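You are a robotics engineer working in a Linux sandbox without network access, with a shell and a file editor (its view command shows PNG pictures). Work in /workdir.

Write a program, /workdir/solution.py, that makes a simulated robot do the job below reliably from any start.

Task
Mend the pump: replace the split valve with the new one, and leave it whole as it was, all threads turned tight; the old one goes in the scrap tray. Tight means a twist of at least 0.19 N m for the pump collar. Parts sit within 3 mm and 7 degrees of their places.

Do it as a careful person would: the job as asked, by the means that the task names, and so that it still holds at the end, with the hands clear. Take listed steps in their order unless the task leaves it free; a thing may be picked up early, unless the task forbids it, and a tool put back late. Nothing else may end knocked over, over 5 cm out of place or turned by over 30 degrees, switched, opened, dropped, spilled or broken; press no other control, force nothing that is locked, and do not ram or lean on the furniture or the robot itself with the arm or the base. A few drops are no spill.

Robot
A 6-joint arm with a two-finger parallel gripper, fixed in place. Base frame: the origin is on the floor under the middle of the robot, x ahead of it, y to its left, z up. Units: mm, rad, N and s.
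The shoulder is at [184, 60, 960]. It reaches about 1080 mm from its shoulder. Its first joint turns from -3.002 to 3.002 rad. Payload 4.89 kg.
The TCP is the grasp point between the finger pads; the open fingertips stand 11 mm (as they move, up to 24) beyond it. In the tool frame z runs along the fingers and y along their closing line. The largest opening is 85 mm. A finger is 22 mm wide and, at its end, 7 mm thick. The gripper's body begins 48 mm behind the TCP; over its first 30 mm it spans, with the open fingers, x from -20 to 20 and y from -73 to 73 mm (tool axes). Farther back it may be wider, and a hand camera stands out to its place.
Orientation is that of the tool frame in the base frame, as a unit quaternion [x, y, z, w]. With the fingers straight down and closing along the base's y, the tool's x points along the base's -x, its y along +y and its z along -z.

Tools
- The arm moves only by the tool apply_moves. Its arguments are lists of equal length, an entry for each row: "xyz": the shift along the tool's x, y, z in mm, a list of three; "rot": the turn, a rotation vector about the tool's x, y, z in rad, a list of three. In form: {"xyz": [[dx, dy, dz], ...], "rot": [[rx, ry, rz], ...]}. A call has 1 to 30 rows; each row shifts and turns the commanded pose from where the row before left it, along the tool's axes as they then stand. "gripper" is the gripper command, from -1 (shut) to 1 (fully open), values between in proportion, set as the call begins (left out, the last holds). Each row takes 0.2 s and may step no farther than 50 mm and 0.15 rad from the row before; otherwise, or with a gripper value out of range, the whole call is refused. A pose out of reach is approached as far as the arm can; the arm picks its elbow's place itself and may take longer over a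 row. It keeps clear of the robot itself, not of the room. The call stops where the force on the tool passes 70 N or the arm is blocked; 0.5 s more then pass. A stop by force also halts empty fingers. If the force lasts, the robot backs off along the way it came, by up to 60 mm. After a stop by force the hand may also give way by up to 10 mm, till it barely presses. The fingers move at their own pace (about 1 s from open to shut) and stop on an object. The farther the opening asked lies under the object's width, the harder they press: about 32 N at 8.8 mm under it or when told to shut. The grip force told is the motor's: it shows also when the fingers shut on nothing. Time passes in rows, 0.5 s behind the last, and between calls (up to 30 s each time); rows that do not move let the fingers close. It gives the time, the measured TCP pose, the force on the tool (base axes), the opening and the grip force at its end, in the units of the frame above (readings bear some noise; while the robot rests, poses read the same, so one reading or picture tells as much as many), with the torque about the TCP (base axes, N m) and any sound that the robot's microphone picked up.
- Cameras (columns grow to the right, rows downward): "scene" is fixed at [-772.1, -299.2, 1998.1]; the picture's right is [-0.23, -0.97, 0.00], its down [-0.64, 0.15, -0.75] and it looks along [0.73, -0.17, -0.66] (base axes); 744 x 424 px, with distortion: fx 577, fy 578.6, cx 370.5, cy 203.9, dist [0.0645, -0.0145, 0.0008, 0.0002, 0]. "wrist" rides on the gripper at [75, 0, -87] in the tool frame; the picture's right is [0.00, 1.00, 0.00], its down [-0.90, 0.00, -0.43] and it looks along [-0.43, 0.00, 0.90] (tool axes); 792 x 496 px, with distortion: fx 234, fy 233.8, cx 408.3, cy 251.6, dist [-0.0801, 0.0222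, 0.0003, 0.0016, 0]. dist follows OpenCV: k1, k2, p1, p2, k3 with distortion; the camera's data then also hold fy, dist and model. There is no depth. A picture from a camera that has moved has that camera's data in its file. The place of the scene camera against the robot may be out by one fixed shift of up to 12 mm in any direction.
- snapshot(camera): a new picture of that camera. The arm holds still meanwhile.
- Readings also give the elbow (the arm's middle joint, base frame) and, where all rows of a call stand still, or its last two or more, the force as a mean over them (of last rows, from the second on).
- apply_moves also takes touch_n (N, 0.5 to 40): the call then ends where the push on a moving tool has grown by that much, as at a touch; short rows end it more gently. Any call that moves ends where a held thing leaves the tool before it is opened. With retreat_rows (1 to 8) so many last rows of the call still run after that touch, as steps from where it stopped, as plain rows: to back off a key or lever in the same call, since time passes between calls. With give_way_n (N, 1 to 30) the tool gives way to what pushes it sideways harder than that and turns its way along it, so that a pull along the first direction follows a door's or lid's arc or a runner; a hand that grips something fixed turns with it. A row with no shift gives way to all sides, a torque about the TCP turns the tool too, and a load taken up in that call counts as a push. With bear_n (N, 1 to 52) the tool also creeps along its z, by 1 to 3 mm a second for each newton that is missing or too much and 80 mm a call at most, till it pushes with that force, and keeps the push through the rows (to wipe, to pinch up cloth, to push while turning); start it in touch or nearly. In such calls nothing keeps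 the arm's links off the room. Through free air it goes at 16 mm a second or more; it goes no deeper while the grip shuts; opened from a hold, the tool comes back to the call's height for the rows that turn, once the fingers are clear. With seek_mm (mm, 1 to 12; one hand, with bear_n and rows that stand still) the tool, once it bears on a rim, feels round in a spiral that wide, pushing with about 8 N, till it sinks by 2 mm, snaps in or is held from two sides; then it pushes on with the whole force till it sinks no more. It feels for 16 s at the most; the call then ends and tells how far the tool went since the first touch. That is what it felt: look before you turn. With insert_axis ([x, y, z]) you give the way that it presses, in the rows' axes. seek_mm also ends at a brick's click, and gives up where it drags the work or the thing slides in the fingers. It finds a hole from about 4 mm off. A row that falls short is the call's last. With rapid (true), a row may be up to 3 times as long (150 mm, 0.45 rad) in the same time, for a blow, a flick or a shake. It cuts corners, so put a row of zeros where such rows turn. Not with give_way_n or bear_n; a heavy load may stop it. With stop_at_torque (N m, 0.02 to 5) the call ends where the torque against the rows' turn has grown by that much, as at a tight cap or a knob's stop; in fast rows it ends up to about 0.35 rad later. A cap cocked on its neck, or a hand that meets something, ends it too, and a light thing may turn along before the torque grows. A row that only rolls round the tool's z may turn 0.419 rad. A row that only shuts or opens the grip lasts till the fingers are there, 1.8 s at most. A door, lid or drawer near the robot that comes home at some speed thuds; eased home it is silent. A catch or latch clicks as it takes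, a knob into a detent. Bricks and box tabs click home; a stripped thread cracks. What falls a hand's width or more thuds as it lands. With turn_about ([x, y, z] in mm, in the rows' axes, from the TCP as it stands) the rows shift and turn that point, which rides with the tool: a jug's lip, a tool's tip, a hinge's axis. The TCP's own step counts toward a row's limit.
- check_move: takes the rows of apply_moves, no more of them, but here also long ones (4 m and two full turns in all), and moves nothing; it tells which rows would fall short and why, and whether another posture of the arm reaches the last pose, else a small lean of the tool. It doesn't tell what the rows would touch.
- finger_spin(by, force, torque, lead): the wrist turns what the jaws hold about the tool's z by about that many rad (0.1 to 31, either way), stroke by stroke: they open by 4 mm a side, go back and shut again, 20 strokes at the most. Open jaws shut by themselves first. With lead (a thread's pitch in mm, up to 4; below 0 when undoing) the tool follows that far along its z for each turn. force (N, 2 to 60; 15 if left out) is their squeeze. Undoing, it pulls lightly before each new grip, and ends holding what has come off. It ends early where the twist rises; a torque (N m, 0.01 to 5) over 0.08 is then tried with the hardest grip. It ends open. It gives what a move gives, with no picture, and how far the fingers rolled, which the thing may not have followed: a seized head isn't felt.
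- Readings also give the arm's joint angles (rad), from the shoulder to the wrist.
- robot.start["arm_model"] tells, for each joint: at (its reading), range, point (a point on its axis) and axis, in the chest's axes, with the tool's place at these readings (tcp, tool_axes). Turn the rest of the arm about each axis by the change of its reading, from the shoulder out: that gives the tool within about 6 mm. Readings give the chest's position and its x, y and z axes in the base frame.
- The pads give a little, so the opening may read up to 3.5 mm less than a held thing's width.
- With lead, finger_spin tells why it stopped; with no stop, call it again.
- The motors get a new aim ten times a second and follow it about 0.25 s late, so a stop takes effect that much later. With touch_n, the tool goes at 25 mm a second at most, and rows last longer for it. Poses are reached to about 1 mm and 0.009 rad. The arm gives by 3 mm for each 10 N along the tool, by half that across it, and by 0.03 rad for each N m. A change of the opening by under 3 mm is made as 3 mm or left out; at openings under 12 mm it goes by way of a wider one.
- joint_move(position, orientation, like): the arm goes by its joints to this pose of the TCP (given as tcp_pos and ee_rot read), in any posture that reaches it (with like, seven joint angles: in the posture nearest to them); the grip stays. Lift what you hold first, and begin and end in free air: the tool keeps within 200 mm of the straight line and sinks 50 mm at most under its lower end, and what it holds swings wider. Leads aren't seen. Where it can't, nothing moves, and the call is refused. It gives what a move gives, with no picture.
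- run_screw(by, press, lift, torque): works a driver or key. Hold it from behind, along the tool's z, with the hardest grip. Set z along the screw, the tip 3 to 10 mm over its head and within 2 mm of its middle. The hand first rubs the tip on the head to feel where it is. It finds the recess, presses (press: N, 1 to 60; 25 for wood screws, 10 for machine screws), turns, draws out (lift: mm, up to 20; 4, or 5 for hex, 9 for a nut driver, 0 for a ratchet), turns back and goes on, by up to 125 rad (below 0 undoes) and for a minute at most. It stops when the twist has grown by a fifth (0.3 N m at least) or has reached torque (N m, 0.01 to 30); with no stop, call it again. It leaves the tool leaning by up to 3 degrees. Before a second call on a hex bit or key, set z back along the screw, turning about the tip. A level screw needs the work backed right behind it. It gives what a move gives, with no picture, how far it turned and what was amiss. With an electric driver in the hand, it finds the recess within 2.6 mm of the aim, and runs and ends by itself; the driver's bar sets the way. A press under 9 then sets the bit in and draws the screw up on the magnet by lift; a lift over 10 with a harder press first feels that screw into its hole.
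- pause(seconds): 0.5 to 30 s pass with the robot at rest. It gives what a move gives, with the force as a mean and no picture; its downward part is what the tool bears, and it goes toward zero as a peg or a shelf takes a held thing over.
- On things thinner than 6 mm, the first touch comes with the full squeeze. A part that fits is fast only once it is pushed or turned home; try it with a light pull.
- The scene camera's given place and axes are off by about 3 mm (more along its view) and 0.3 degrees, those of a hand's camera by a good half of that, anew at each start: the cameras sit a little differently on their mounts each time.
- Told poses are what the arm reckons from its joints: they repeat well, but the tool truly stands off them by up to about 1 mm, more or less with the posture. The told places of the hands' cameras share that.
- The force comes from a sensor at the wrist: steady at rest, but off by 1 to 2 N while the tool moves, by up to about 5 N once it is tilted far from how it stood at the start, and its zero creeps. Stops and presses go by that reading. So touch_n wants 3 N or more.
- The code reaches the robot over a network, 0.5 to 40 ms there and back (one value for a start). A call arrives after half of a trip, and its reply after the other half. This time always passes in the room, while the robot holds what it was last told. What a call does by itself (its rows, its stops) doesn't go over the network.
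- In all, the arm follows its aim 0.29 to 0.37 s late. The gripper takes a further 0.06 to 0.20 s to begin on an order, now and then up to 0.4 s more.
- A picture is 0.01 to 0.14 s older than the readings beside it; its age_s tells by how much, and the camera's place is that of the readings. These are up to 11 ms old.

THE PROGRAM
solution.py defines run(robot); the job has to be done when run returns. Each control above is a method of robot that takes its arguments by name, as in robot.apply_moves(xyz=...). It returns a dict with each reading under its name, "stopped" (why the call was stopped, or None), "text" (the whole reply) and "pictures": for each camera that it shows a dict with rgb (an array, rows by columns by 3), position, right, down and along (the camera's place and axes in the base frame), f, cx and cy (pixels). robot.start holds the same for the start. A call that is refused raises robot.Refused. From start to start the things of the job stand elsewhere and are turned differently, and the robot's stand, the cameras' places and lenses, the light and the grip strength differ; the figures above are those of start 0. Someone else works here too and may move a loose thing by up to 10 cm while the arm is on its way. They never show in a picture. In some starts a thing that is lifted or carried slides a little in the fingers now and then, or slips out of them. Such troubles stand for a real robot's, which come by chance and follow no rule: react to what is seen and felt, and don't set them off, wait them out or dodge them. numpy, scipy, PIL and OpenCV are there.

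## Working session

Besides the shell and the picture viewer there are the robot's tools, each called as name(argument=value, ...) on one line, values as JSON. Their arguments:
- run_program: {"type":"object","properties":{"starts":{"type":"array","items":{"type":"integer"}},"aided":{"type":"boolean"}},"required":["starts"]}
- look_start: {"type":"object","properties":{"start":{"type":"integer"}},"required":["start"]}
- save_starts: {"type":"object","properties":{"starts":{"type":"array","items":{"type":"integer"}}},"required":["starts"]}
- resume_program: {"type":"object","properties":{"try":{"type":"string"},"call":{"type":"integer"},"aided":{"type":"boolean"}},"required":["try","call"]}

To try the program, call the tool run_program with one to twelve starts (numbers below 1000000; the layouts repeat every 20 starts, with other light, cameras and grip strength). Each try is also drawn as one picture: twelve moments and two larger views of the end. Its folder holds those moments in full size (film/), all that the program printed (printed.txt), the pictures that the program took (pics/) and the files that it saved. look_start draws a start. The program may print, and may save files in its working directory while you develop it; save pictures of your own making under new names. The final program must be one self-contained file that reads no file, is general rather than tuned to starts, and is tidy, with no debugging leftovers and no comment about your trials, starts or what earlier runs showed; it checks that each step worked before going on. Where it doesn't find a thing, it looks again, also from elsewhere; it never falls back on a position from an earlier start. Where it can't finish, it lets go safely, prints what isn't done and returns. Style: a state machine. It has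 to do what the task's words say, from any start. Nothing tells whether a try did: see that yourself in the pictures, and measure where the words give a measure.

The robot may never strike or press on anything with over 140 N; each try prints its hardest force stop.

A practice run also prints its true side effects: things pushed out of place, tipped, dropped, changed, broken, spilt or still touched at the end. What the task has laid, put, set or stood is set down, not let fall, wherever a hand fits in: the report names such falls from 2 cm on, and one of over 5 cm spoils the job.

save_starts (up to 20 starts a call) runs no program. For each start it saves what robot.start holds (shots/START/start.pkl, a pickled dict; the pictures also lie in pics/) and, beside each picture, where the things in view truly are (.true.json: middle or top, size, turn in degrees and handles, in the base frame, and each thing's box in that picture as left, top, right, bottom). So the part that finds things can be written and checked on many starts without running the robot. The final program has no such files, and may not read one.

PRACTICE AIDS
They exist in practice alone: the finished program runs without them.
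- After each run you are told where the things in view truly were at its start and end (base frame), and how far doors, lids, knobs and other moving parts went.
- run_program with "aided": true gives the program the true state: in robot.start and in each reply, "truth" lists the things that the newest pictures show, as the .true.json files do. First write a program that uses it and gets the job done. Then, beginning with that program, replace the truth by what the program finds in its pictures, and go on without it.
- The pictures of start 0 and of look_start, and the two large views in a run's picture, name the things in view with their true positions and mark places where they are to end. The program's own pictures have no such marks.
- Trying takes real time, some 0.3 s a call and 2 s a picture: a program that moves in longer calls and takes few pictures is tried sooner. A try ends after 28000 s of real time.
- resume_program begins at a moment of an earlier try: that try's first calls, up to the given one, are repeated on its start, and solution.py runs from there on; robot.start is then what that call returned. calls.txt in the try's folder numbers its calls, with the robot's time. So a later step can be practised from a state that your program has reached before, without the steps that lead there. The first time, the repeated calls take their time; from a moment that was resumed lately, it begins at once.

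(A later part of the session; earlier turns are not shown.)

```bash
cd /workdir/dev; cat p3_bench.py
```

```text
# ---------------------------------------------------------------- the parts and the table

UPRIGHT, LYING, INVERTED = "upright", "lying", "inverted"
Where = enum.Enum("Where", "SEATED LOOSE HELD MISSING")


def attitude(axis):
    return UPRIGHT if axis[2] > 0.7 else INVERTED if axis[2] < -0.7 else LYING


def in_frame(hand, pose):
    """A part's pose in the tool frame, once the fingers have centred it."""
    foot, axis = (pose.foot - hand.tcp) @ hand.rot, pose.axis @ hand.rot
    return Fit(foot * [1, 0, 1], unit(axis * [1, 0, 1]))


def is_blue(view):
    return view.blue - view.red > 0.7


def is_brown(view):
    return (view.red > 0.25) & (view.red < 0.9) & (view.blue < -0.1) & (view.light < -0.3)


def is_dark(view):
    return view.light < -0.8


def is_black(view):
    return is_dark(view) & (np.hypot(view.red, view.blue) < 0.45)


def is_red(view):
    return view.red > 0.9


def is_steel(view):
    return ~view.table & (np.hypot(view.red, view.blue) < 0.45)


class Looks(collections.namedtuple("Looks", "shape colour share")):
    """A shape, a test for its colour, and the least share of its pixels that pass it."""

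    def coloured(self, view, pose, usable):
        inside = view.mask(self.shape.slices(pose.foot, pose.axis)) & usable
        return self.colour(view)[inside].sum() / max(inside.sum(), 1)

    def matches(self, view, found, usable):
        return (found.support > 0.62 and found.score > 1.0
                and self.coloured(view, found, usable) > self.share)


class Part:
    """A loose part: how it looks, where to grip it, and where it is thought to be.

    crown is what shows of it in the pump, where that differs from its looks. seat
    is its foot's height over the table there, and entry that of the first rim
    which it passes on its way in. grips gives, for each way that it can rest, the
    height along it and the width at which it is gripped; bite is how far the
    fingertips go past that height. slope is its axis's rise when it lies.
    """

    def __init__(self, name, looks, crown=None, *, seat, entry, grips, bite, slope=0.0):
        self.name, self.looks, self.crown, self.shape = name, looks, crown or looks, looks.shape
        self.seat, self.entry, self.grips, self.bite, self.slope = seat, entry, grips, bite, slope
        self.opening = 2 * self.shape.radius + 13
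        self.pose = None        # where it was last seen, put or lost
        self.where = Where.MISSING
        self.in_hand = None     # its pose in the tool frame, while it is held
        self.width = 0.0        # its width between the fingers
        self.failed = []        # the hand's rotations in grasps that did not get hold of it

    @property
    def seated(self):
        return self.where is Where.SEATED

    @property
    def known(self):
        return self.where in (Where.SEATED, Where.LOOSE)

    @property
    def middle(self):
        return self.pose.middle(self.shape)

    def solids(self, pose=None):
        pose = pose or self.pose
        return self.shape.slices(pose.foot, pose.axis)

    def held_at(self, hand):
        return Fit(hand.tcp + hand.rot @ self.in_hand.foot, hand.rot @ self.in_hand.axis)

    def resting_axes(self, way, across):
        """The axes, square to across, with which it rests in this way."""
        if way != LYING:
            return [UP if way == UPRIGHT else -UP]
        return [sign * np.cos(self.slope) * np.cross(UP, across) + np.sin(self.slope) * UP
                for sign in (1, -1)]

    def freedoms(self, axis):
        return slide_and_swing(self.shape) if attitude(axis) == LYING else SLIDE


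def pump_parts():
    def valve(name, colour, share):
        return Part(name, Looks(VALVE, colour, share), Looks(VALVE_TOP, colour, share),
                    seat=LID, entry=NECK_TOP, bite=6.2, grips={UPRIGHT: (22, 20), LYING: (13.5, 20)})

    return (Part("plunger", Looks(PLUNGER, is_red, 0.15),
                 seat=131, entry=161, bite=15.5, slope=0.131,
                 grips={UPRIGHT: (75, 40), LYING: (35, 29), INVERTED: (35, 29)}),
            Part("collar", Looks(COLLAR, is_black, 0.4),
                 seat=88, entry=161, bite=5.6,
                 grips={UPRIGHT: (13, 52), LYING: (13, 52), INVERTED: (6, 52)}),
            Part("barrel", Looks(BARREL, is_steel, 0.15), Looks(BARREL_MOUTH, is_dark, 0.6),
                 seat=NECK_TOP, entry=119, bite=15.6, slope=-0.075,
                 grips={UPRIGHT: (50, 30), LYING: (38, 30), INVERTED: (26, 30)}),
            valve("split valve", is_brown, 0.3),
            valve("new valve", is_blue, 0.5))


Tray = collections.namedtuple("Tray", "middle corners")


class Bench:
    """The table round the pump, as a map of cells, and the things on it."""

    CELL, HALF = 4.0, 150
    LEVELS = (0, 12, 32, 60, 100, 150, 210)

    def __init__(self, pump, parts):
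        self.pump, self.parts = pump, parts
        self.spout = self.tray = None
        steps = np.arange(-self.HALF, self.HALF + 1) * self.CELL
        self.offsets = np.dstack([*np.meshgrid(steps, steps), np.zeros((len(steps),) * 2)])
        self.radii = np.linalg.norm(self.offsets, axis=2)
        self.filled = np.full(self.radii.shape, CARD_TOP, np.float32)
        self.top = np.zeros(self.radii.shape, bool)
        self.clutter = self.filled

    @property
    def cells(self):
        return self.pump + self.offsets

    def index(self, points):
        """The columns and rows of the cells under these points."""
        steps = np.round((points - self.pump)[..., :2] / self.CELL).astype(np.int32)
        return np.clip(steps + self.HALF, 0, 2 * self.HALF)

    def under(self, layer, points):
        col, row = np.moveaxis(self.index(points), -1, 0)
        return layer[row, col]

    def footprint(self, points):
        layer = np.zeros(self.radii.shape, np.uint8)
        return cv2.fillConvexPoly(layer, cv2.convexHull(self.index(points)), 1) > 0

    def spout_solids(self):
        boxes = () if self.spout is None else SPOUT_BOXES
        return [self.pump + grid(*box) @ frame(UP, level(self.spout)).T for box in boxes]

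    def fixed_solids(self):
        """The tank with its neck and spout."""
        return TANK.slices(self.pump, UP) + NECK.slices(self.pump, UP) + self.spout_solids()

    def tray_solid(self):
        return np.vstack([self.tray.corners, self.tray.corners + TRAY_RIM * UP])

    def loose(self, but=None):
        return [part for part in self.parts if part.known and part is not but]

    def carve(self, view):
        """Clears the map of whatever the table shows through in this view."""
        small = [solid for part in self.loose() if not part.seated for solid in part.solids()]
        small += [self.tray_solid()] if self.tray else []
        through = (view.table | view.mask(small, grow=3)) & ~view.mask(self.fixed_solids(), grow=2)
        near = span(self.cells, view.eye) < 2.2 * (view.eye[2] - self.pump[2])
        for height in self.LEVELS:
            doubtful = near & (self.filled > height)
            free = view.sample(through, view.project(self.cells[doubtful] + height * UP))
            self.filled[doubtful] = np.where(free, height, self.filled[doubtful])
        bare = cv2.morphologyEx((self.filled == 0).astype(np.uint8), cv2.MORPH_OPEN, np.ones((3, 3)))
        patches, _ = cv2.findContours(bare, cv2.RETR_EXTERNAL, cv2.CHAIN_APPROX_SIMPLE)
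        if patches:
            hull = cv2.convexHull(max(patches, key=cv2.contourArea))
            self.top = cv2.fillConvexPoly(0 * bare, hull, 1) > 0
        aisle = ~self.top & (span(self.cells, BASE) < span(self.pump, BASE))
        self.clutter = cv2.morphologyEx(np.where(aisle | (self.radii < 112), 0, self.filled),
                                        cv2.MORPH_OPEN, np.ones((3, 3)))

    def relief(self, but=None):
        """The height over the table of whatever stands on each cell."""
        relief = np.maximum(self.clutter, np.float32(LUG_TOP) * (self.radii < LUG_RADIUS))
        solids = self.fixed_solids() + [s for part in self.loose(but) for s in part.solids()]
        for part in self.parts:
            if part.where is Where.MISSING:
                solids += part.solids(Fit(self.pump + part.seat * UP, UP))
        if self.tray:
            rim = self.tray.corners + TRAY_RIM * UP
            solids += list(np.stack([rim, np.roll(rim, 1, axis=0)], axis=1))
        for solid in solids:
            covered = self.footprint(solid)
            relief[covered] = np.maximum(relief[covered], solid[:, 2].max() - self.pump[2])
        return relief

    def widened(self, relief, margin):
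        size = 2 * round(margin / self.CELL) + 1
        return cv2.dilate(relief, cv2.getStructuringElement(cv2.MORPH_ELLIPSE, (size, size)))

    def depth(self, relief, points):
        """How far the deepest of these points lies under the relief."""
        return np.max(self.pump[2] + self.under(relief, points) - points[:, 2])

    def distance(self, mask):
        """How far each cell is from the nearest one outside the mask."""
        padded = np.pad(mask, 1).astype(np.uint8)
        return self.CELL * cv2.distanceTransform(padded, cv2.DIST_L2, 5)[1:-1, 1:-1]

    def free_spots(self, part):
        """Places to stand a part, the best first: roomy, near, and far from the edges."""
        room, inland = self.distance(self.relief(part) == 0), self.distance(self.top)
        radius = span(self.cells, BASE)
        cost = (self.radii + 6 * np.maximum(120 - room, 0) + 2 * np.maximum(210 - inland, 0)
                + 3 * np.maximum(radius - 760, 0) + 3 * np.maximum(480 - radius, 0))
        cost[(room < 45) | (inland < 60)] = np.inf
        while np.isfinite(cost.min()):
            spot = self.cells[np.unravel_index(np.argmin(cost), cost.shape)]
            yield spot
            cost[span(self.cells, spot) < 70] = np.inf

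    def floors(self, view):
        """The cells of the table, the tray and the lid, each with the pixels that look like it."""
        in_tray = self.footprint(self.tray.corners) if self.tray else np.zeros_like(self.top)
        table = self.top & (self.radii > TANK.radius) & ~in_tray & (self.clutter < CARD_TOP)
        lid = (self.radii > 25) & (self.radii < 75)
        return ((self.cells[table], view.table),
                (self.cells[in_tray] + TRAY_FLOOR * UP, is_red(view)),
                (self.cells[lid] + LID * UP, ~is_black(view)))

    def sight_spout(self, views):
        """The bearing in which all views show the two edges of the spout's arm."""
        angles = np.linspace(0, 2 * np.pi, 180, endpoint=False)
        axes = np.array([frame(UP, level(angle)).T for angle in angles])
        points = self.pump + SPOUT_EDGES @ axes
        tangents = np.broadcast_to(axes[:, :1], points.shape)
        seen = [np.log1p(view.edge_strength(points, tangents, 1.0) / 0.04)
                * view.sample(view.clear, view.project(points)) for view in views]
        return angles[np.argmax(np.mean(seen, axis=(0, 2)))]

    def sight_tray(self, view):
        """The red box of the tray's size that stands on the table, or None."""
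        red = is_red(view) & view.clear
        box = self.top.copy()
        for height in (0, TRAY_RIM):
            box &= view.sample(red, view.project(self.cells + height * UP))
        box = cv2.morphologyEx(box.astype(np.uint8), cv2.MORPH_CLOSE, np.ones((3, 3)))
        for contour in cv2.findContours(box, cv2.RETR_EXTERNAL, cv2.CHAIN_APPROX_SIMPLE)[0]:
            centre, sides, angle = cv2.minAreaRect(contour)
            sides = (np.array(sides) + 1) * self.CELL
            if np.abs(np.sort(sides)[::-1] - TRAY_SIZE).max() < 16:
                size = TRAY_SIZE if sides[0] > sides[1] else TRAY_SIZE[::-1]
                corners = cv2.boxPoints((centre, tuple(size / self.CELL), angle))
                corners = self.pump + np.pad(corners - self.HALF, ((0, 0), (0, 1))) * self.CELL
                return Tray(corners.mean(axis=0), corners)
        return None

    def unclaimed(self, view, part, on_lid):
        """The pixels that neither the hand nor another known thing takes up."""
        solids = [solid for other in self.loose(part) for solid in other.solids()]
        solids += self.spout_solids() if on_lid else self.fixed_solids()
        return view.clear & ~view.mask(solids, grow=1)

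    def confirm(self, view, part, reach):
        """The part's fit within reach of where it is thought to be, or None."""
        if part.seated:
            return self.sight_seated(view, part)
        usable = self.unclaimed(view, part, part.middle[2] > self.pump[2] + LID)
        found = fit(view, part.shape, part.pose, part.freedoms(part.pose.axis), reach, usable)
        return found if part.looks.matches(view, found, usable) else None

    def sight_seated(self, view, part):
        """The part's pose on its seat in the pump, or None if it does not show there."""
        seat, shape = self.pump + part.seat * UP, part.crown.shape
        found = fit(view, shape, Fit(seat, UP), 2 * SHIFT[2:], 4)
        found = fit(view, shape, found, SLIDE, 1)
        rise = found.foot[2] - seat[2]
        if span(found.foot, seat) < 3.5 and -7 < rise < 9 and part.crown.matches(view, found, view.clear):
            return Fit(seat + max(rise, 0) * UP, UP)
        return None

    def search(self, view, part, near, radius):
        """Yields the part's likely poses within radius of near: on its seat, then on a floor."""
        seated = span(near, self.pump) < radius and self.sight_seated(view, part)
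        if seated:
            yield seated
        for floor, backdrop in self.floors(view):
            floor = floor[span(floor, near) < radius]
            if len(floor):
                yield from self.scan(view, part, floor, backdrop)

    def scan(self, view, part, floor, backdrop):
        """Yields the fits of the part, in any attitude, where its colour shows over these cells."""
        shape = part.shape
        usable = self.unclaimed(view, part, floor[0, 2] > self.pump[2] + TRAY_RIM)
        window = (int(35 / view.pixel_size(at_height(view.tcp, floor[0, 2]))) | 1,) * 2
        density = cv2.blur((part.looks.colour(view) & usable).astype(np.float32), window)
        axes = [axis for way in part.grips for angle in np.arange(12 if way == LYING else 1)
                for axis in part.resting_axes(way, level(angle * np.pi / 12))]
        rough = []
        for axis in axes:
            feet = shape.rest(floor, axis)
            feet = feet[view.sample(density, view.project(feet + axis * part.grips[UPRIGHT][0])) > 0.1]
            tiles = np.round(feet[:, :2] / 56) @ [1, 1000]
            for group in (feet[tiles == tile] for tile in np.unique(tiles)):
                start = Fit(group.mean(axis=0), axis)
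                rough.append(best_step(view, shape, start, SLIDE, (group - start.foot)[:, :2], 2.0, usable))
        rough.sort(key=lambda found: -found.score)
        fits = [fit(view, shape, pose, part.freedoms(pose.axis), 5, usable) for pose in rough[:16]]
        for found in sorted(fits, key=lambda found: -found.score * found.support):
            solids = part.solids(found)
            ring = view.mask(solids, grow=7) & ~view.mask(solids, grow=2) & usable
            if part.looks.matches(view, found, usable) and backdrop[ring].sum() > 0.5 * ring.sum():
                yield found
```

```bash
cd /workdir/dev; cat p2_arm.py
```

```text
# ---------------------------------------------------------------- the arm

BASE = np.array([60.0, 0.0, 960.0])    # on the first joint's axis, at shoulder height
UPPER_ARM, FOREARM = 425.0, 392.0
REACH = UPPER_ARM + FOREARM - 9        # just short of straight
MAX_ROLL = 2.85
TRAVEL_STEP, CARRY_STEP, FEEL_STEP = 40.0, 20.0, 2.5    # mm for each row
TOUCH = 4.0
RING = np.array([level(angle) for angle in np.linspace(0, 2 * np.pi, 16, endpoint=False)])
WRIST_HOUSING = np.vstack([62 * RING - 30 * UP, 42 * RING - 55 * UP, 20 * RING - 62 * UP])
# In the tool frame: the camera, and points on its box and on the gripper's body.
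CAMERA = np.array([75.0, 0.0, -87.0])
HAND_BODY = np.vstack([grid((55, 76, 97), (-24, 0, 24), (-72, -91, -110))]
                      + [43 * RING - back * TOOL_Z for back in range(80, 200, 22)])

Pose = collections.namedtuple("Pose", "tcp rot")


class Mishap(Exception):
    """A step did not work out."""


def wrist_joints(tcp, along):
    """The middles of the three wrist joints, from the hand back."""
    last = tcp - 242 * along
    heading = bearing(last - BASE) - np.arcsin(134 / max(span(last, BASE), 135))
    side = level(heading + np.pi / 2)
    middle = last - 100 * unit(np.cross(along, side))
    return last, middle, middle - 134 * side


def elbow(wrist):
    """The middle of the elbow, given that of the wrist joint next to it."""
    length = np.linalg.norm(wrist - BASE)
    along = (length ** 2 + UPPER_ARM ** 2 - FOREARM ** 2) / (2 * length)
    rise = np.sqrt(max(UPPER_ARM ** 2 - along ** 2, 0))
    return BASE + frame(unit(wrist - BASE), UP) @ [rise, 0, along]


def overreach(tcp, along):
    return np.linalg.norm(wrist_joints(tcp, along)[2] - BASE) - REACH


def rolled(tcp, along, roll):
    """The pose that points along this way, with the last joint at roll."""
    last, middle, _ = wrist_joints(tcp, along)
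    return Pose(tcp, frame(along, middle - last) @ turn(roll * TOOL_Z))


def roll_of(pose):
    return bearing(pose.rot[:, 0] @ rolled(pose.tcp, pose.rot[:, 2], 0).rot)


def reachable(pose):
    return overreach(pose.tcp, pose.rot[:, 2]) <= 0 and abs(roll_of(pose)) < MAX_ROLL


def drawn_in(tcp, along, roll):
    """Like rolled, but drawn in towards the robot as far as the reach demands."""
    for _ in range(3):
        tcp = tcp - level(bearing(tcp - BASE)) * 1.1 * max(overreach(tcp, along), 0)
    return rolled(tcp, along, roll)


def viewpoint(tcp, roll=0.0, lean=0.0):
    """A pose that looks down from tcp, leaning outwards where that is far off."""
    lean = np.clip(overreach(tcp, -UP) / 250, lean, 0.5)
    return drawn_in(tcp, np.sin(lean) * level(bearing(tcp - BASE)) - np.cos(lean) * UP, roll)


def raised(pose, by):
    return Pose(pose.tcp + by * UP, pose.rot)


def difference(start, end):
    """The shift (base axes) and the turn (tool axes) from one pose to another."""
    return end.tcp - start.tcp, Rotation.from_matrix(start.rot.T @ end.rot).as_rotvec()


def sweep(start, end, z, step):
    """Poses at height z, on an arc round the robot from over start to over end."""
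    first, last = (np.r_[bearing(p.tcp - BASE), span(p.tcp, BASE), roll_of(p), p.rot[:, 2]]
                   for p in (start, end))
    change = last - first
    change[0] = wrap(change[0])
    length = np.hypot(change[0] * max(first[1], last[1]), change[1])
    turning = abs(change[0]) + abs(change[2]) + np.linalg.norm(change[3:])
    shares = np.linspace(0, 1, int(max(length / step, turning / 0.13)) + 2)
    return [drawn_in(at_height(BASE + radius * level(angle), z), unit(np.array(along)), roll)
            for angle, radius, roll, *along in first + np.outer(shares, change)]


def hand_points(pose, opening):
    """Points on the fingers, gripper, camera, wrist and forearm that could meet something."""
    half, tip = opening / 2, fingertip(opening)
    finger = np.vstack([grid((-11, 0, 11), (half, half + 7), (tip, tip - 12)),
                        grid((-9, 0, 9), (half + 15,), (tip - 20,)),
                        grid((-19, -6, 6, 19), (half + 14, half + 28), (tip - 40,)),
                        grid((-20, -7, 7, 20), np.linspace(6, 72, 6), (-52, -70))])
    local = np.vstack([finger, finger * [1, -1, 1], HAND_BODY])
    joints = wrist_joints(pose.tcp, pose.rot[:, 2])
    forearm = np.linspace(joints[2], elbow(joints[2]), 12)[2:, None] + 32 * RING[::4] - 45 * UP
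    return np.vstack([pose.tcp + local @ pose.rot.T, *forearm]
                     + [joint + WRIST_HOUSING for joint in joints])


class Arm:
    """The robot's controls and its latest readings.

    Rows start from the commanded pose, which the robot does not tell; aim is its estimate.
    """

    def __init__(self, robot):
        self.robot = robot
        self.held = None
        self.read(robot.start)

    def read(self, reply, aim=None):
        """Takes in a reply, and raises a mishap if the part in the hand has gone."""
        self.readings, self.stopped = reply, reply["stopped"]
        self.pose = Pose(np.array(reply["tcp_pos"], float),
                         Rotation.from_quat(reply["ee_rot"]).as_matrix())
        self.opening, self.squeeze = reply["opening"], reply["finger_force"]
        self.aim = self.pose
        if aim and not self.stopped:
            shift, rotvec = difference(aim, self.pose)
            if np.linalg.norm(shift) < 3 and np.linalg.norm(rotvec) < 0.03:
                self.aim = Pose(aim.tcp + 0.3 * shift, aim.rot @ turn(0.3 * rotvec))
        if self.held and (self.opening < self.held.width - 6 or "left the tool" in reply["text"]):
            part = self.held
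            part.pose, part.where = part.held_at(self.pose), Where.MISSING
            self.open_to(part.opening)
            raise Mishap(f"the {part.name} slipped out of the fingers")

    def follow(self, poses, step, **options):
        """Moves straight from pose to pose, and tells whether it was stopped on the way."""
        rows, (tcp, rot) = [], self.aim
        for pose in poses:
            shift, rotvec = difference(Pose(tcp, rot), pose)
            count = int(max(np.linalg.norm(shift) / step, np.linalg.norm(rotvec) / 0.145)) + 1
            for _ in range(count):
                row = (shift @ rot / count).tolist(), (rotvec / count).tolist()
                tcp, rot = tcp + shift / count, rot @ turn(rotvec / count)
                rows.append((*row, Pose(tcp, rot)))
        rows.append(([0, 0, 0], [0, 0, 0], Pose(tcp, rot)))
        for first in range(0, len(rows), 30):
            shifts, turns, aims = zip(*rows[first:first + 30])
            self.read(self.robot.apply_moves(xyz=list(shifts), rot=list(turns), **options), aims[-1])
            if self.stopped:
                return True
        return False

    def move(self, *poses):
        """Moves through free air."""
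        if self.follow(poses, 1.05 * (CARRY_STEP if self.held else TRAVEL_STEP)):
            raise Mishap(f"the arm was stopped: {self.stopped}")

    def adjust(self, pose):
        """Moves to a pose, unless it is as good as there."""
        shift, rotvec = difference(self.aim, pose)
        if np.linalg.norm(shift) > 0.4 or np.linalg.norm(rotvec) > 0.01:
            self.move(pose)

    def cross(self, goal, z=0.0):
        """Goes up to at least height z, round the robot to over the goal, and down to it."""
        z = max(z, self.aim.tcp[2], goal.tcp[2])
        path = sweep(self.aim, goal, z, CARRY_STEP if self.held else TRAVEL_STEP)
        if z > self.aim.tcp[2] + 2:
            self.move(path[0])
        self.move(*path)
        self.adjust(goal)

    def feel(self, pose, step=FEEL_STEP, force=TOUCH):
        """Moves slowly towards a pose, and tells whether it touched something first."""
        return self.follow([pose], step, touch_n=force)

    def press(self, force, **options):
        """Bears straight down with this force."""
        self.read(self.robot.apply_moves(xyz=[[0, 0, 0]] * 8, rot=[[0, 0, 0]] * 8, bear_n=force,
                                         insert_axis=(-UP @ self.pose.rot).tolist(), **options))

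    def set_gripper(self, command):
        self.read(self.robot.apply_moves(xyz=[[0, 0, 0]], rot=[[0, 0, 0]], gripper=command), self.aim)

    def open_to(self, opening):
        self.held = None
        if abs(opening - self.opening) > 2 or self.squeeze > 2:
            self.set_gripper(min(float(opening) / 42.5 - 1, 1.0))

    def shut(self):
        self.set_gripper(-1.0)

    def holds(self, width):
        return self.squeeze > 5 and width - 4.5 < self.opening < width + 2.5

    def spin(self, **options):
        self.held = None
        self.read(self.robot.finger_spin(force=30, **options))

    def snapshot(self, camera):
        return {**self.readings, **self.robot.snapshot(camera=camera)}
```

```bash
cd /workdir/dev; cat p1_vision.py
```

```text
"""Mend the sauce pump: strip it, swap the split valve for the new one, rebuild it.

Units are mm, rad and N, in the robot's base frame unless a name says otherwise.
Every part is a solid of revolution; its pose is its foot (the middle of its
underside) and its axis (a unit vector from the foot towards its top).
"""
import collections
import enum
import functools
import itertools

import cv2
import numpy as np
from scipy.spatial.transform import Rotation

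UP = np.array([0.0, 0.0, 1.0])
TOOL_X, TOOL_Y, TOOL_Z = np.eye(3)
STILL = np.zeros(3)


# ---------------------------------------------------------------- geometry

def unit(v):
    return v / np.linalg.norm(v, axis=-1, keepdims=True)


def level(angle):
    """The horizontal unit vector with this bearing."""
    return np.array([np.cos(angle), np.sin(angle), 0.0])


def bearing(v):
    return np.arctan2(v[1], v[0])


def wrap(angle):
    return (angle + np.pi) % (2 * np.pi) - np.pi


def span(a, b):
    """Horizontal distance between points."""
    return np.linalg.norm((np.asarray(a) - b)[..., :2], axis=-1)


def at_height(point, z):
    return np.array([point[0], point[1], z])


def turn(rotvec):
    return Rotation.from_rotvec(rotvec).as_matrix()


def frame(z, x):
    """A rotation matrix with this z axis, and its x axis as near to x as can be."""
    x = x - z * (x @ z)
    x = unit(x if np.linalg.norm(x) > 1e-6 else np.cross(z, [0.6, 0.8, 0.1]))
    return np.column_stack([x, np.cross(z, x), z])


def grid(*axes):
    return np.array(list(itertools.product(*axes)), float)


class Shape:
    """A solid of revolution, given by its anticlockwise (radius, height) profile."""

    CELLS_PER_MM = 4

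    def __init__(self, profile):
        self.profile = np.array(profile, float)
        self.radius, self.height = self.profile.max(axis=0)
        sides = unit(np.roll(self.profile, -1, axis=0) - self.profile)
        self.normals = np.column_stack([sides[:, 1], -sides[:, 0]])
        cells = np.round(self.profile * self.CELLS_PER_MM).astype(np.int32)
        solid = cv2.fillPoly(np.zeros(cells.max(axis=0)[::-1] + 4, np.uint8), [cells], 1)
        self.solid = cv2.erode(solid, np.ones((5, 5), np.uint8)) > 0

    def outline(self, foot, axis, eye, step):
        """Points and tangents of the contours and sharp rims that show from eye."""
        axes = frame(axis, eye - foot)
        eye = (eye - foot) @ axes
        points, tangents = [], []
        for i, (r, h) in enumerate(self.profile):
            before, after = self.normals[i - 1], self.normals[i]
            if r > 2 and before[0] * after[1] - before[1] * after[0] > 0:
                phi = np.linspace(0, 2 * np.pi, 2 * int(np.pi * r / step + 2), endpoint=False)
                facing = [n[0] * (eye[0] * np.cos(phi) - r) + n[1] * (eye[2] - h) > 0
                          for n in (before, after)]
                sharp = before @ after < 0.5
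                phi = phi[facing[0] | facing[1] if sharp else facing[0] ^ facing[1]]
                points.append(np.column_stack([r * np.cos(phi), r * np.sin(phi), h + 0 * phi]))
                tangents.append(np.column_stack([-np.sin(phi), np.cos(phi), 0 * phi]))
            if after[0] > 0.1:
                cos = (r - after[1] / after[0] * (eye[2] - h)) / max(eye[0], 1e-6)
                r_end, h_end = self.profile[(i + 1) % len(self.profile)]
                count = max(1, round(np.hypot(r_end - r, h_end - h) / step))
                for sin in np.sqrt(1 - cos ** 2) * np.array([1, -1]) if abs(cos) < 1 else ():
                    start = np.array([r * cos, r * sin, h])
                    line = np.array([r_end * cos, r_end * sin, h_end]) - start
                    points.append(start + np.outer((np.arange(count) + 0.5) / count, line))
                    tangents.append(np.tile(unit(line), (count, 1)))
        points, tangents = np.vstack(points), np.vstack(tangents)
        shown = ~self.hides(points, eye)
        return foot + points[shown] @ axes.T, tangents[shown] @ axes.T

    def hides(self, points, eye):
        """Which points the solid hides from eye, both in the solid's own frame."""
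        depths = np.arange(1.0, np.hypot(2 * self.radius, self.height), 2.0)
        rays = points[:, None] + unit(eye - points)[:, None] * depths[:, None]
        col = (np.hypot(rays[..., 0], rays[..., 1]) * self.CELLS_PER_MM).astype(int)
        row = np.floor(rays[..., 2] * self.CELLS_PER_MM).astype(int)
        rows, cols = self.solid.shape
        inside = self.solid[np.clip(row, -1, rows - 1), np.minimum(col, cols - 1)]
        return inside.any(axis=1)

    def slices(self, foot, axis):
        """The outer surface, as point sets whose convex hulls make up the solid."""
        phi = np.linspace(0, 2 * np.pi, 24, endpoint=False)
        ring = np.column_stack([np.cos(phi), np.sin(phi), 0 * phi]) @ frame(axis, TOOL_X).T
        ends = zip(self.profile, np.roll(self.profile, -1, axis=0), self.normals)
        return [np.vstack([foot + h * axis + r * ring for r, h in (a, b)])
                for a, b, normal in ends if normal[0] > 0.1]

    def rest(self, point, axis):
        """Where the foot is when the solid rests with its middle over point."""
        radii, heights = self.profile.T
        lowest = np.min(heights * axis[2] - radii * np.hypot(axis[0], axis[1]))
        return point - at_height(axis, 0) * self.height / 2 - lowest * UP


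VALVE = Shape([(0, 0), (10, 0), (10, 23.5), (3.2, 33), (0, 34)])
VALVE_TOP = Shape([(0, 12), (10, 12), (10, 23.5), (3.2, 33), (0, 34)])    # over its pocket
BARREL = Shape([(11.5, 0), (19.5, 0), (19.5, 4), (15, 4), (15, 64), (11.5, 64)])
BARREL_MOUTH = Shape([(0, 63.9), (11.5, 63.9), (11.5, 64), (0, 64)])
COLLAR = Shape([(20.5, 0), (26, 0), (26, 19), (16.3, 19), (16.3, 13), (20.5, 13)])
PLUNGER = Shape([(0, 0), (10.8, 0), (10.8, 30), (14.5, 30), (14.5, 40), (5, 40), (5, 56),
                 (11, 56), (11, 70), (20, 70), (20, 77), (19.1, 79.1), (17, 80), (0, 80)])
# These have their foot on the table, under the pump.
KNOB = Shape([(0, 201), (20, 201), (20, 208), (19.1, 210.1), (17, 211), (0, 211)])
TANK = Shape([(0, 0), (81, 0), (78.5, 85), (0, 85)])
NECK = Shape([(0, 84), (19.7, 84), (19.7, 97), (0, 97)])
# The whole pump from its lid up.
PUMP = Shape([(0, 84), (78.5, 84), (78.5, 85), (20, 85), (20, 88), (26, 88), (26, 107),
              (15, 107), (15, 171), (5, 171), (5, 187), (11, 187), (11, 201), (20, 201),
              (20, 208), (19.1, 210.1), (17, 211), (0, 211)])

WORKTOP = 750.0    # a usual table height, to aim the first look
# Heights over the table.
LID, NECK_TOP, SPOUT_TOP, TRAY_FLOOR, TRAY_RIM, CARD_TOP = 85, 97, 128, 4, 30, 270
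TRAY_SIZE = np.array([130.0, 100.0])
LUG_RADIUS, LUG_TOP = 102, 8
# The spout's riser and arm, and points on the arm's edges; x runs out from the pump's axis.
SPOUT_BOXES = (((53, 67), (-7, 7), (LID, SPOUT_TOP)), ((53, 138), (-7, 7), (105, SPOUT_TOP)))
SPOUT_EDGES = grid(np.linspace(75, 115, 11), (-4.5, 4.5), (121,))


def fingertip(opening):
    """How far the fingertips stand beyond the TCP."""
    return np.sqrt(57.2 ** 2 - (opening / 2 - 5.5) ** 2) - 32.8


# ---------------------------------------------------------------- pictures

class View:
    """One picture with its camera, and its colours taken against the table's."""

    def __init__(self, reply, camera="wrist", shift=STILL):
        picture = reply["pictures"][camera]
        self.tcp = np.array(reply["tcp_pos"], float)
        self.rot = Rotation.from_quat(reply["ee_rot"]).as_matrix()
        self.eye = np.array(picture["position"], float) + self.rot @ shift
        self.axes = np.array([picture[k] for k in ("right", "down", "along")], float)
        self.focal = np.array([picture["f"], picture.get("fy", picture["f"])])
        self.centre = np.array([picture["cx"], picture["cy"]])
        self.dist = np.array(picture.get("dist", np.zeros(5)), float)
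        self.rgb = np.asarray(picture["rgb"])
        self.size = self.rgb.shape[:2]
        self.clear = np.ones(self.size, bool)
        if camera == "wrist":
            self.clear = ~self.mask(self.hand_solids(reply["opening"]), grow=1)
        self.measure_colours()

    def hand_solids(self, opening):
        half, tip = opening / 2, fingertip(opening)
        solids = [np.vstack([grid((-9, 9), (-60, 60), (-48,)), grid((-22, 22), (-60, 60), (-56, -75))])]
        for side in (np.array([1, 1, 1]), np.array([1, -1, 1])):
            pad = grid((-11, 11), (half, half + 7.5), (tip, tip - 38))
            back = grid((-8, 8), (half + 7, half + 15), (tip - 20, tip - 38))
            links = np.vstack([grid((-19, 19), (half + 1, half + 28), (tip - 40, tip - 46)),
                               grid((-22, 22), (5, 90), (-75,))])
            solids += [np.vstack([pad, back]) * side, links * side]
        return [self.tcp + solid @ self.rot.T for solid in solids]

    def measure_colours(self):
        """Sets redness, blueness and lightness as log ratios to the green table top."""
        r, g, b = np.log(cv2.GaussianBlur(np.float32(self.rgb), (0, 0), 0.8) + 8).transpose(2, 0, 1)
        red, blue = r - g, b - g
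        green = (self.clear & (g > np.log(70)) & (red < -0.04) & (red > -0.42)
                 & (blue < 0.02) & (red + blue < -0.14))
        usual = [np.median(c[green]) for c in (red, blue, g)] if green.sum() > 1500 else \
            [-0.18, -0.15, np.log(175)]
        self.red, self.blue, self.light = red - usual[0], blue - usual[1], g - usual[2]
        self.white = np.exp(usual[2])
        self.table = (self.clear & (np.hypot(self.red, self.blue) < 0.085)
                      & (self.light > -0.75) & (green.sum() > 1500))

    def project(self, points):
        local = (points - self.eye) @ self.axes.T
        flat = np.clip(local[..., :2] / np.maximum(local[..., 2:], 1.0), -4, 4)
        x, y = flat[..., 0], flat[..., 1]
        k1, k2, p1, p2, k3 = self.dist
        r2 = np.minimum(x * x + y * y, 4.5)
        radial = 1 + r2 * (k1 + r2 * (k2 + r2 * k3))
        bent = np.stack([x * radial + 2 * p1 * x * y + p2 * (r2 + 2 * x * x),
                         y * radial + p1 * (r2 + 2 * y * y) + 2 * p2 * x * y], axis=-1)
        return np.where(local[..., 2:] > 1.0, bent * self.focal + self.centre, -1e3)

    def rays(self, pixels):
        flat = ((np.reshape(pixels, (-1, 1, 2)) - self.centre) / self.focal).astype(float)
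        flat = cv2.undistortPointsIter(flat, np.eye(3), self.dist, None, None, (3, 30, 1e-6))
        return unit(np.column_stack([flat[:, 0], np.ones(len(flat))]) @ self.axes)

    def on_plane(self, pixels, z):
        """Where these pixels meet the level plane at height z."""
        rays = self.rays(pixels)
        return self.eye + rays * ((z - self.eye[2]) / np.minimum(rays[:, 2:], -1e-3))

    def pixel_size(self, point):
        return max((point - self.eye) @ self.axes[2], 1.0) / self.focal[0]

    def sample(self, image, pixels):
        """The image at the nearest pixels; zero outside the picture."""
        col, row = np.moveaxis(np.round(pixels).astype(int), -1, 0)
        inside = (col >= 0) & (row >= 0) & (col < self.size[1]) & (row < self.size[0])
        return image[row * inside, col * inside] * inside

    def mask(self, solids, grow=0):
        """The pixels that these convex point sets cover."""
        image = np.zeros(self.size, np.uint8)
        for solid in solids:
            ahead = solid[(solid - self.eye) @ self.axes[2] > 5]
            if len(ahead) > 2:
                hull = cv2.convexHull(np.round(self.project(ahead) * 4).astype(np.int32))
                cv2.fillConvexPoly(image, hull, 1, shift=2)
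        return cv2.dilate(image, np.ones((2 * grow + 1,) * 2, np.uint8)) > 0

    def blobs(self, mask, least=12):
        """The outer contours of the patches of a mask."""
        mask = cv2.morphologyEx((mask & self.clear).astype(np.uint8), cv2.MORPH_CLOSE,
                                np.ones((3, 3), np.uint8))
        contours, nesting = cv2.findContours(mask, cv2.RETR_CCOMP, cv2.CHAIN_APPROX_NONE)
        return [c for i, c in enumerate(contours)
                if nesting[0, i, 3] < 0 and cv2.contourArea(c) >= least]

    @functools.lru_cache(maxsize=2)
    def gradients(self, blur, zoom):
        """The products xx, xy and yy of the slopes of the enlarged log picture."""
        gain = 0.145 * zoom * np.hypot(blur, 0.8)
        products = 0
        for channel in cv2.split(np.log(self.rgb / self.white + 0.15, dtype=np.float32)):
            fine = cv2.resize(channel, None, fx=zoom, fy=zoom, interpolation=cv2.INTER_CUBIC)
            fine = cv2.GaussianBlur(fine, (0, 0), zoom * blur)
            dx, dy = (cv2.Sobel(fine, cv2.CV_32F, *d, scale=gain) for d in ((1, 0), (0, 1)))
            products += cv2.merge([dx * dx, dx * dy, dy * dy])
        return products

    def edge_strength(self, points, tangents, blur):
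        """How strongly the picture shows an edge along each tangent (arrays of n by m)."""
        pixels = self.project(points)
        tx, ty = np.moveaxis(unit(self.project(points + 0.3 * tangents) - pixels + 1e-9), -1, 0)
        zoom = 2 if blur < 1.5 else 1
        where = (zoom * (pixels + 0.5) - 0.5).astype(np.float32)
        products = cv2.remap(self.gradients(blur, zoom), where, None, cv2.INTER_LINEAR)
        xx, xy, yy = np.moveaxis(products, -1, 0)
        along = np.maximum(xx * tx * tx + 2 * xy * tx * ty + yy * ty * ty, 0)
        across = np.maximum(xx + yy - along, 0)
        return np.maximum(np.sqrt(across) - np.sqrt(along), 0)


class Fit:
    """A shape's pose as one view shows it; support is the share of its edges seen."""

    def __init__(self, foot, axis, score=0.0, support=0.0):
        self.foot, self.axis, self.score, self.support = foot, axis, score, support

    def middle(self, shape):
        return self.foot + self.axis * shape.height / 2


def best_step(view, shape, pose, freedoms, steps, blur, usable, cost=None):
    """The best of the poses that these steps along the freedoms lead to.

    A freedom is a shift and a turn about the shape's middle, as one row of six.
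    """
    middle = pose.middle(shape)
    spacing = max(1.5 * blur, 1.5) * view.pixel_size(middle)
    points, tangents = shape.outline(pose.foot, pose.axis, view.eye, spacing)
    keep = view.sample(usable, view.project(points))
    if keep.sum() < max(12, 0.25 * len(keep)):
        return Fit(pose.foot, pose.axis)
    points, tangents = points[keep] - middle, tangents[keep]
    fits = []
    for moves in np.array_split(steps @ freedoms, len(steps) // 150 + 1):
        turns = turn(-moves[:, 3:])    # transposed, to act on rows
        middles, axes = middle + moves[:, :3], pose.axis @ turns
        strength = view.edge_strength(points @ turns + middles[:, None], tangents @ turns, blur)
        feet = middles - axes * shape.height / 2
        scores = np.log1p(strength / 0.04).mean(axis=1) - (cost(feet, axes) if cost else 0)
        best = np.argmax(scores)
        fits.append(Fit(feet[best], axes[best], scores[best], (strength[best] > 0.025).mean()))
    return max(fits, key=lambda found: found.score)


def fit(view, shape, pose, freedoms, reach, usable=None, cost=None):
    """Fits the shape's edges to the picture, from pose and up to reach steps away."""
    usable = view.clear if usable is None else usable
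    pixel = view.pixel_size(pose.middle(shape))
    starts = [pose]
    if reach > 2 * pixel:
        count = min(int(np.ceil(reach / (2 * pixel))), 12)
        wide = grid(*[np.linspace(-reach, reach, 2 * count + 1)] * len(freedoms))
        starts.append(best_step(view, shape, pose, freedoms, wide, 1.6, usable, cost))
    near = grid(*[(0, -1, 1, -2, 2)] * len(freedoms))
    fits = []
    for found in starts:
        for size in (0.9, 0.7, 0.4, 0.25, 0.12):
            found = best_step(view, shape, found, freedoms, near * size * pixel, 0.6, usable, cost)
        fits.append(found)
    return max(fits, key=lambda found: found.score)


SLIDE = np.eye(6)[:2]
SHIFT = np.eye(6)[:3]


def slide_and_swing(shape):
    return np.vstack([SLIDE, np.r_[STILL, UP * 2 / shape.height]])


def centroid(contour):
    moments = cv2.moments(contour)
    return np.array([moments["m10"], moments["m01"]]) / moments["m00"]


def fit_pump(view, foot, reach):
    """Fits the whole pump sideways and along the line of sight to its knob."""
    ray = unit(foot + PUMP.height * UP - view.eye)
    return fit(view, PUMP, Fit(foot, UP), np.vstack([SLIDE, np.r_[4 * ray, STILL]]), reach)


def sight_pump(view):
    """The best fit of the whole pump under any red patch that could be its knob."""
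    guesses = []
    for redness in (1.0, 1.2, 1.4):
        for blob in view.blobs(view.red > redness, least=60):
            _, (width, length), _ = cv2.minAreaRect(blob)
            if width * length > 1.7 * cv2.contourArea(blob) or not 0.5 < width / length < 2:
                continue
            ray = view.rays(centroid(blob))[0]
            distance = 0.93 * 20 / np.sqrt(1 - np.median(view.rays(blob) @ ray) ** 2)
            foot = view.eye + ray * distance - (PUMP.height - 5) * UP
            if (ray[2] < -0.4 and abs(foot[2] - WORKTOP) < 150
                    and all(np.linalg.norm(foot - other) > 15 for other, _ in guesses)):
                guesses.append((foot, 0.035 * distance))
    fits = [fit_pump(view, foot, reach) for foot, reach in guesses]
    return max(fits, key=lambda found: found.score, default=None)
```

```bash
cd /workdir/dev; cat harness.py drops.py rec.py sm.sh ed.py; ls ../runs
```

```text
# ======== development harness ========
import pickle as _pk, time as _tm, traceback as _tb
_LOG = open('log.txt', 'w'); _REC = []; _TRUTH = {}; _N = [0]; _JOB = []; _PREV = {}
_NAMES = {'plunger': 'pump plunger', 'collar': 'pump collar', 'barrel': 'pump barrel', 'split valve': 'split valve', 'new valve': 'new valve'}
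def _f(v, d=1): return '(' + ' '.join(f'{x:.{d}f}' for x in np.ravel(v)) + ')'
def _log(*a): print(*a, file=_LOG, flush=True)
class _Robot:
    def __init__(s, r):
        _PREV.update(r.start); s.r = r; s.start = r.start; s.Refused = r.Refused
    def __getattr__(s, name):
        def call(**k):
            r = getattr(s.r, name)(**k); _N[0] += 1
            if name == 'snapshot':
                _TRUTH.clear(); _TRUTH.update({t['name']: t for t in r.get('truth', [])})
                if _N[0] == 1: _log('keys', list(r), r['text'][:300])
                _PREV.update(r); r0, r = r, dict(_PREV)
            else: _PREV.update(r); r0 = r
            lite = {a: b for a, b in r.items() if a != 'pictures'}
            lite['pictures'] = {c: {a: b for a, b in p.items() if a != 'rgb'} for c, p in r.get('pictures', {}).items()}
            _REC.append((_N[0], name, k, lite))
            skip = ('clock', 'tcp_pos', 'ee_rot', 'force:', 'wrist_torque', 'opening', 'finger_force', 'joint angles', 'elbow', 'chest', 'joints allow', 'truth', 'pictures', 'mean', 'stops so far')
            ex = [l[:150].replace("the force on the tool changed by as much as was asked; the commanded pose now lies on the row's line, as far along as the tool got", 'touch') for l in r['text'].split('\n') if not l.startswith(skip)]
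            o = {a: (round(b, 2) if isinstance(b, float) else b) for a, b in k.items() if a not in ('xyz', 'rot', 'insert_axis')}
            if name != 'snapshot': _log(f" {_N[0]} t{r['clock']:.0f} {name[:5]} {len(k.get('xyz', []))} {o or ''} {_f(r['tcp_pos'])} j{r['joint angles'][6]:.2f} F{_f(r['force'],0)} Tz{r['wrist_torque'][2]:.2f} op{r['opening']} {r['finger_force']}", *ex)
            return r0
        return call
def _err(part, f):
    t = _TRUTH.get(_NAMES[part.name])
    if not t or f is None: return ''
    h = 33 if part.name == 'plunger' else part.shape.height / 2
    return f"err{_f(f.foot + f.axis * h - np.array(t['centre']))} truetilt {t.get('tilt')}"
def _fit(f): return 'None' if f is None else f'{_f(f.foot)} ax{_f(f.axis,2)} sc{f.score:.2f} su{f.support:.2f}'
def _wrap(cls, name, after):
    old = getattr(cls, name)
    def new(self, *a, **k):
        t = _tm.process_time(); r = old(self, *a, **k); after(self, r, _tm.process_time() - t, *a, **k); return r
    setattr(cls, name, new)
_LAST = []
_wrap(Looks, 'matches', lambda s, r, t, v, f, u: _LAST.append((f, s.coloured(v, f, u), r)))
def _show(tag):
    def after(s, r, t, view, part, *a):
        best = max(_LAST, key=lambda e: (e[0] is r, e[0].score), default=(None, 0, 0)); _LAST.clear()
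        _log(f'V {tag} @{_N[0]} {part.name}', 'OK' if r else 'NO', _fit(best[0]), f'col{best[1]:.2f}', _err(part, best[0]), f'{t:.1f}s')
    return after
_wrap(Bench, 'confirm', _show('confirm'))
_se = Bench.search
def _search(s, view, part, *a):
    t = _tm.process_time(); _LAST.clear()
    for f in _se(s, view, part, *a):
        _show('search')(s, f, _tm.process_time() - t, view, part); yield f; t = _tm.process_time()
    _show('search')(s, None, _tm.process_time() - t, view, part)
Bench.search = _search
_wrap(Bench, 'sight_tray', lambda s, r, t, v: _log('V tray', r and _f(r.middle), _TRUTH.get('spump scrap', {}).get('top')))
_wrap(Job, 'place_pump', lambda s, r, t: _log('V pump', _f(s.bench.pump), 'shift', _f(s.camera_shift), 'last', _f(s.sightings[-1][1]), _TRUTH.get('pump barrel', {}).get('centre')))
_wrap(Job, 'collar_is_tight', lambda s, r, t: _log('V tight', r))
_wrap(Job, 'feel_collar', lambda s, r, t: _log('V collar height', round(r, 2)))
_wrap(Planner, 'rearrangement', lambda s, r, t: _log('V rearrange', r, f'{t:.1f}s'))
_cg = Handler.has_slid
def _check_grip(s, part, view):
    before = part.in_hand; r = _cg(s, part, view); a = part.in_hand
    _log(f'V grip @{_N[0]} {part.name} was', _f(before.foot), 'd', _f(a.foot - before.foot), 'dtilt', _f(np.degrees(a.axis[0] - before.axis[0])), 'prior', _err(part, Fit(s.arm.pose.tcp + s.arm.pose.rot @ before.foot, s.arm.pose.rot @ before.axis)), 'now', _err(part, part.held_at(s.arm.pose)))
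    _REC.append((_N[0], 'grip', part.name, (before.foot, before.axis, s.camera_shift)))
    return r
Handler.has_slid = _check_grip
_lk = Handler.look
def _look(s):
    v = _lk(s)
    if s.bench: _REC.append((_N[0], 'state', dict(shift=s.camera_shift, pump=s.bench.pump, spout=s.bench.spout, tray=s.bench.tray and tuple(s.bench.tray)), {p.name: (p.where.name, 0, p.pose and (p.pose.foot, p.pose.axis)) for p in s.parts}))
    return v
Handler.look = _look
for _s in list(State)[:-1]:
    def _mk(s, old):
        def new(self):
            _log('S', s.name)
            try: return old(self)
            except Mishap as m:
                _log('M', s.name, f'@{_N[0]}', m); raise
        return new
    setattr(Job, _s.name.lower(), _mk(_s, getattr(Job, _s.name.lower())))
def run(robot):
    job = Job(_Robot(robot)); _JOB.append(job)
    try: job.run()
    except Exception:
        _tb.print_exc(file=_LOG); print(_tb.format_exc()[-700:])
    print('calls', _N[0], 'clock', _REC and [r for r in _REC if r[1] not in ('state', 'grip')][-1][3]['clock'])
    _pk.dump(_REC, open('rec.pkl', 'wb'))
    if job.bench: np.savez_compressed('map.npz', filled=job.bench.filled, top=job.bench.top, clutter=job.bench.clutter)


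# ======== development: let go of parts in mid-carry to practise the recovery ========
import random as _rd
_DROPS = collections.Counter(); _RNG = _rd.Random()
_P = {'plunger': 0.45, 'collar': 0.45, 'barrel': 0.15, 'split valve': 0.6, 'new valve': 0.7}
_fo = Arm.follow
def _follow(s, poses, step, **o):
    poses = list(poses)
    if s.held and not o and len(poses) > 6 and _DROPS[s.held.name] < 1 and sum(_DROPS.values()) < 3 and _RNG.random() < _P[s.held.name]:
        _DROPS[s.held.name] += 1
        m = _RNG.randrange(1, len(poses) - 3)
        _fo(s, poses[:m], step); part = s.held; s.held = None
        _fo(s, poses[m:m + 3], step, gripper=min(1.0, (part.width + 14) / 42.5 - 1))
        _log('M DROP', part.name, _f(s.pose.tcp)); s.held = part
        s.shut()
    return _fo(s, poses, step, **o)
Arm.follow = _follow
import pickle,glob,sys
exec(open('/workdir/dev/prog.py').read())
NAMES={'plunger':'pump plunger','collar':'pump collar','barrel':'pump barrel','split valve':'split valve','new valve':'new valve'}
class Run:
    def __init__(s,name):
        s.dir=glob.glob(f'/workdir/runs/{name}')[0]; s.rec=pickle.load(open(s.dir+'/rec.pkl','rb'))
        s.snaps={r[0]:r[3] for r in s.rec if r[1]=='snapshot' and r[2]['camera']=='wrist'}
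        s.files=dict(zip(sorted(s.snaps),sorted(glob.glob(s.dir+'/pics/*_wrist.png'))[1:]))
        s.states={r[0]:r[2:] for r in s.rec if r[1]=='state'}
        s.grips={r[0]:r[2:] for r in s.rec if r[1]=='grip'}
    def view(s,n):
        r=dict(s.snaps[n]);p=dict(r['pictures']['wrist']);p['rgb']=cv2.imread(s.files[n])[:,:,::-1].copy();r['pictures']={'wrist':p}
        return View(r,shift=s.states[n][0]['shift'] if n in s.states else STILL)
    def truth(s,n): return {t['name']:t for t in s.snaps[n].get('truth',[])}
    def bench(s,n):
        st,ps=s.states[n];parts=pump_parts();b=Bench(st['pump'],parts);b.spout=st['spout'];b.tray=st['tray'] and Tray(*st['tray'])
        m=np.load(s.dir+'/map.npz');b.filled,b.top,b.clutter=m['filled'],m['top'],m['clutter']
        for p in parts:
            w,_,q=ps[p.name][:3];p.where=Where[w] if isinstance(w,str) else Where.SEATED if _ else Where.LOOSE if w else Where.MISSING;p.pose=q and Fit(*q)
        return b,{p.name:p for p in parts}
def draw(v,items,sc=3,at=None,w=70,mask=None,text=''):
    im=cv2.resize(v.rgb.astype(np.uint8)[:,:,::-1],None,fx=sc,fy=sc,interpolation=cv2.INTER_CUBIC)
    if mask is not None:
        cs,_=cv2.findContours(cv2.resize(mask.astype(np.uint8),None,fx=sc,fy=sc,interpolation=cv2.INTER_NEAREST),cv2.RETR_LIST,1);cv2.drawContours(im,cs,-1,(255,0,255),1)
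    for sh,f in items:
        if f is None: continue
        p,_=sh.outline(f.foot,f.axis,v.eye,3*v.pixel_size(f.foot))
        for u in v.project(p): cv2.circle(im,tuple(np.round((u+0.5)*sc-0.5).astype(int).tolist()),1 if sc>2 else 0,(0,255,255),-1)
    if at is not None:
        x,y=np.clip(v.project(np.array(at,float)),0,[791,495]).astype(int);W=int(w*sc);im=cv2.copyMakeBorder(im,*[W]*4,0);im=im[int(y*sc):int(y*sc)+2*W,int(x*sc):int(x*sc)+2*W]
    im=np.ascontiguousarray(im);cv2.putText(im,text,(3,15),0,0.5,(0,255,255),1)
    return im
def tile(ims,cols,name='a'):
    ims=list(ims)
    while len(ims)%cols: ims.append(ims[0]*0)
    cv2.imwrite(f'/workdir/pics/{name}.png',np.vstack([np.hstack(ims[i:i+cols]) for i in range(0,len(ims),cols)]))
#!/bin/bash
# summary of a batch
for d in /workdir/runs/$1_start*; do echo "== ${d##*/}"; grep -E '^(M|V (tight F|collar h|rearr)|V .* NO )|seek|passed its limit|Traceback' $d/log.txt | sed -E 's/truetilt/tt/g; s/\{.bear_n.: 8, //; s/the tool went since the first touch//; s/Grasp.*tilt=/tilt=/; s/np.float64//' | cut -c1-${2:-130}; done
def sub(fn,*pairs):
    s=open(fn).read()
    for a,b in zip(pairs[::2],pairs[1::2]):
        assert s.count(a)==1,(fn,s.count(a),a)
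        s=s.replace(a,b)
    open(fn,'w').write(s)
def between(fn,a,b,new):
    s=open(fn).read();i=s.index(a);j=s.index(b,i) if b else len(s)
    open(fn,'w').write(s[:i]+new+s[j:])
002_start1
003_start0
004_start17
005_start17
006_start17
007_start17
008_start17
009_start17
010_start0
010_start1
010_start12
010_start13
010_start3
010_start6
011_start17
012_start0
012_start13
013_start0
013_start13
014_start0
014_start13
014_start3
015_start0
015_start13
015_start3
015_start6
016_start0
016_start12
016_start13
016_start2
016_start3
016_start4
017_start0
017_start1
017_start10
017_start5
017_start6
017_start7
017_start8
017_start9
018_start0
018_start11
018_start14
018_start15
018_start16
018_start5
018_start6
018_start7
019_start1
019_start14
019_start17
019_start18
019_start19
019_start3
019_start6
019_start9
```

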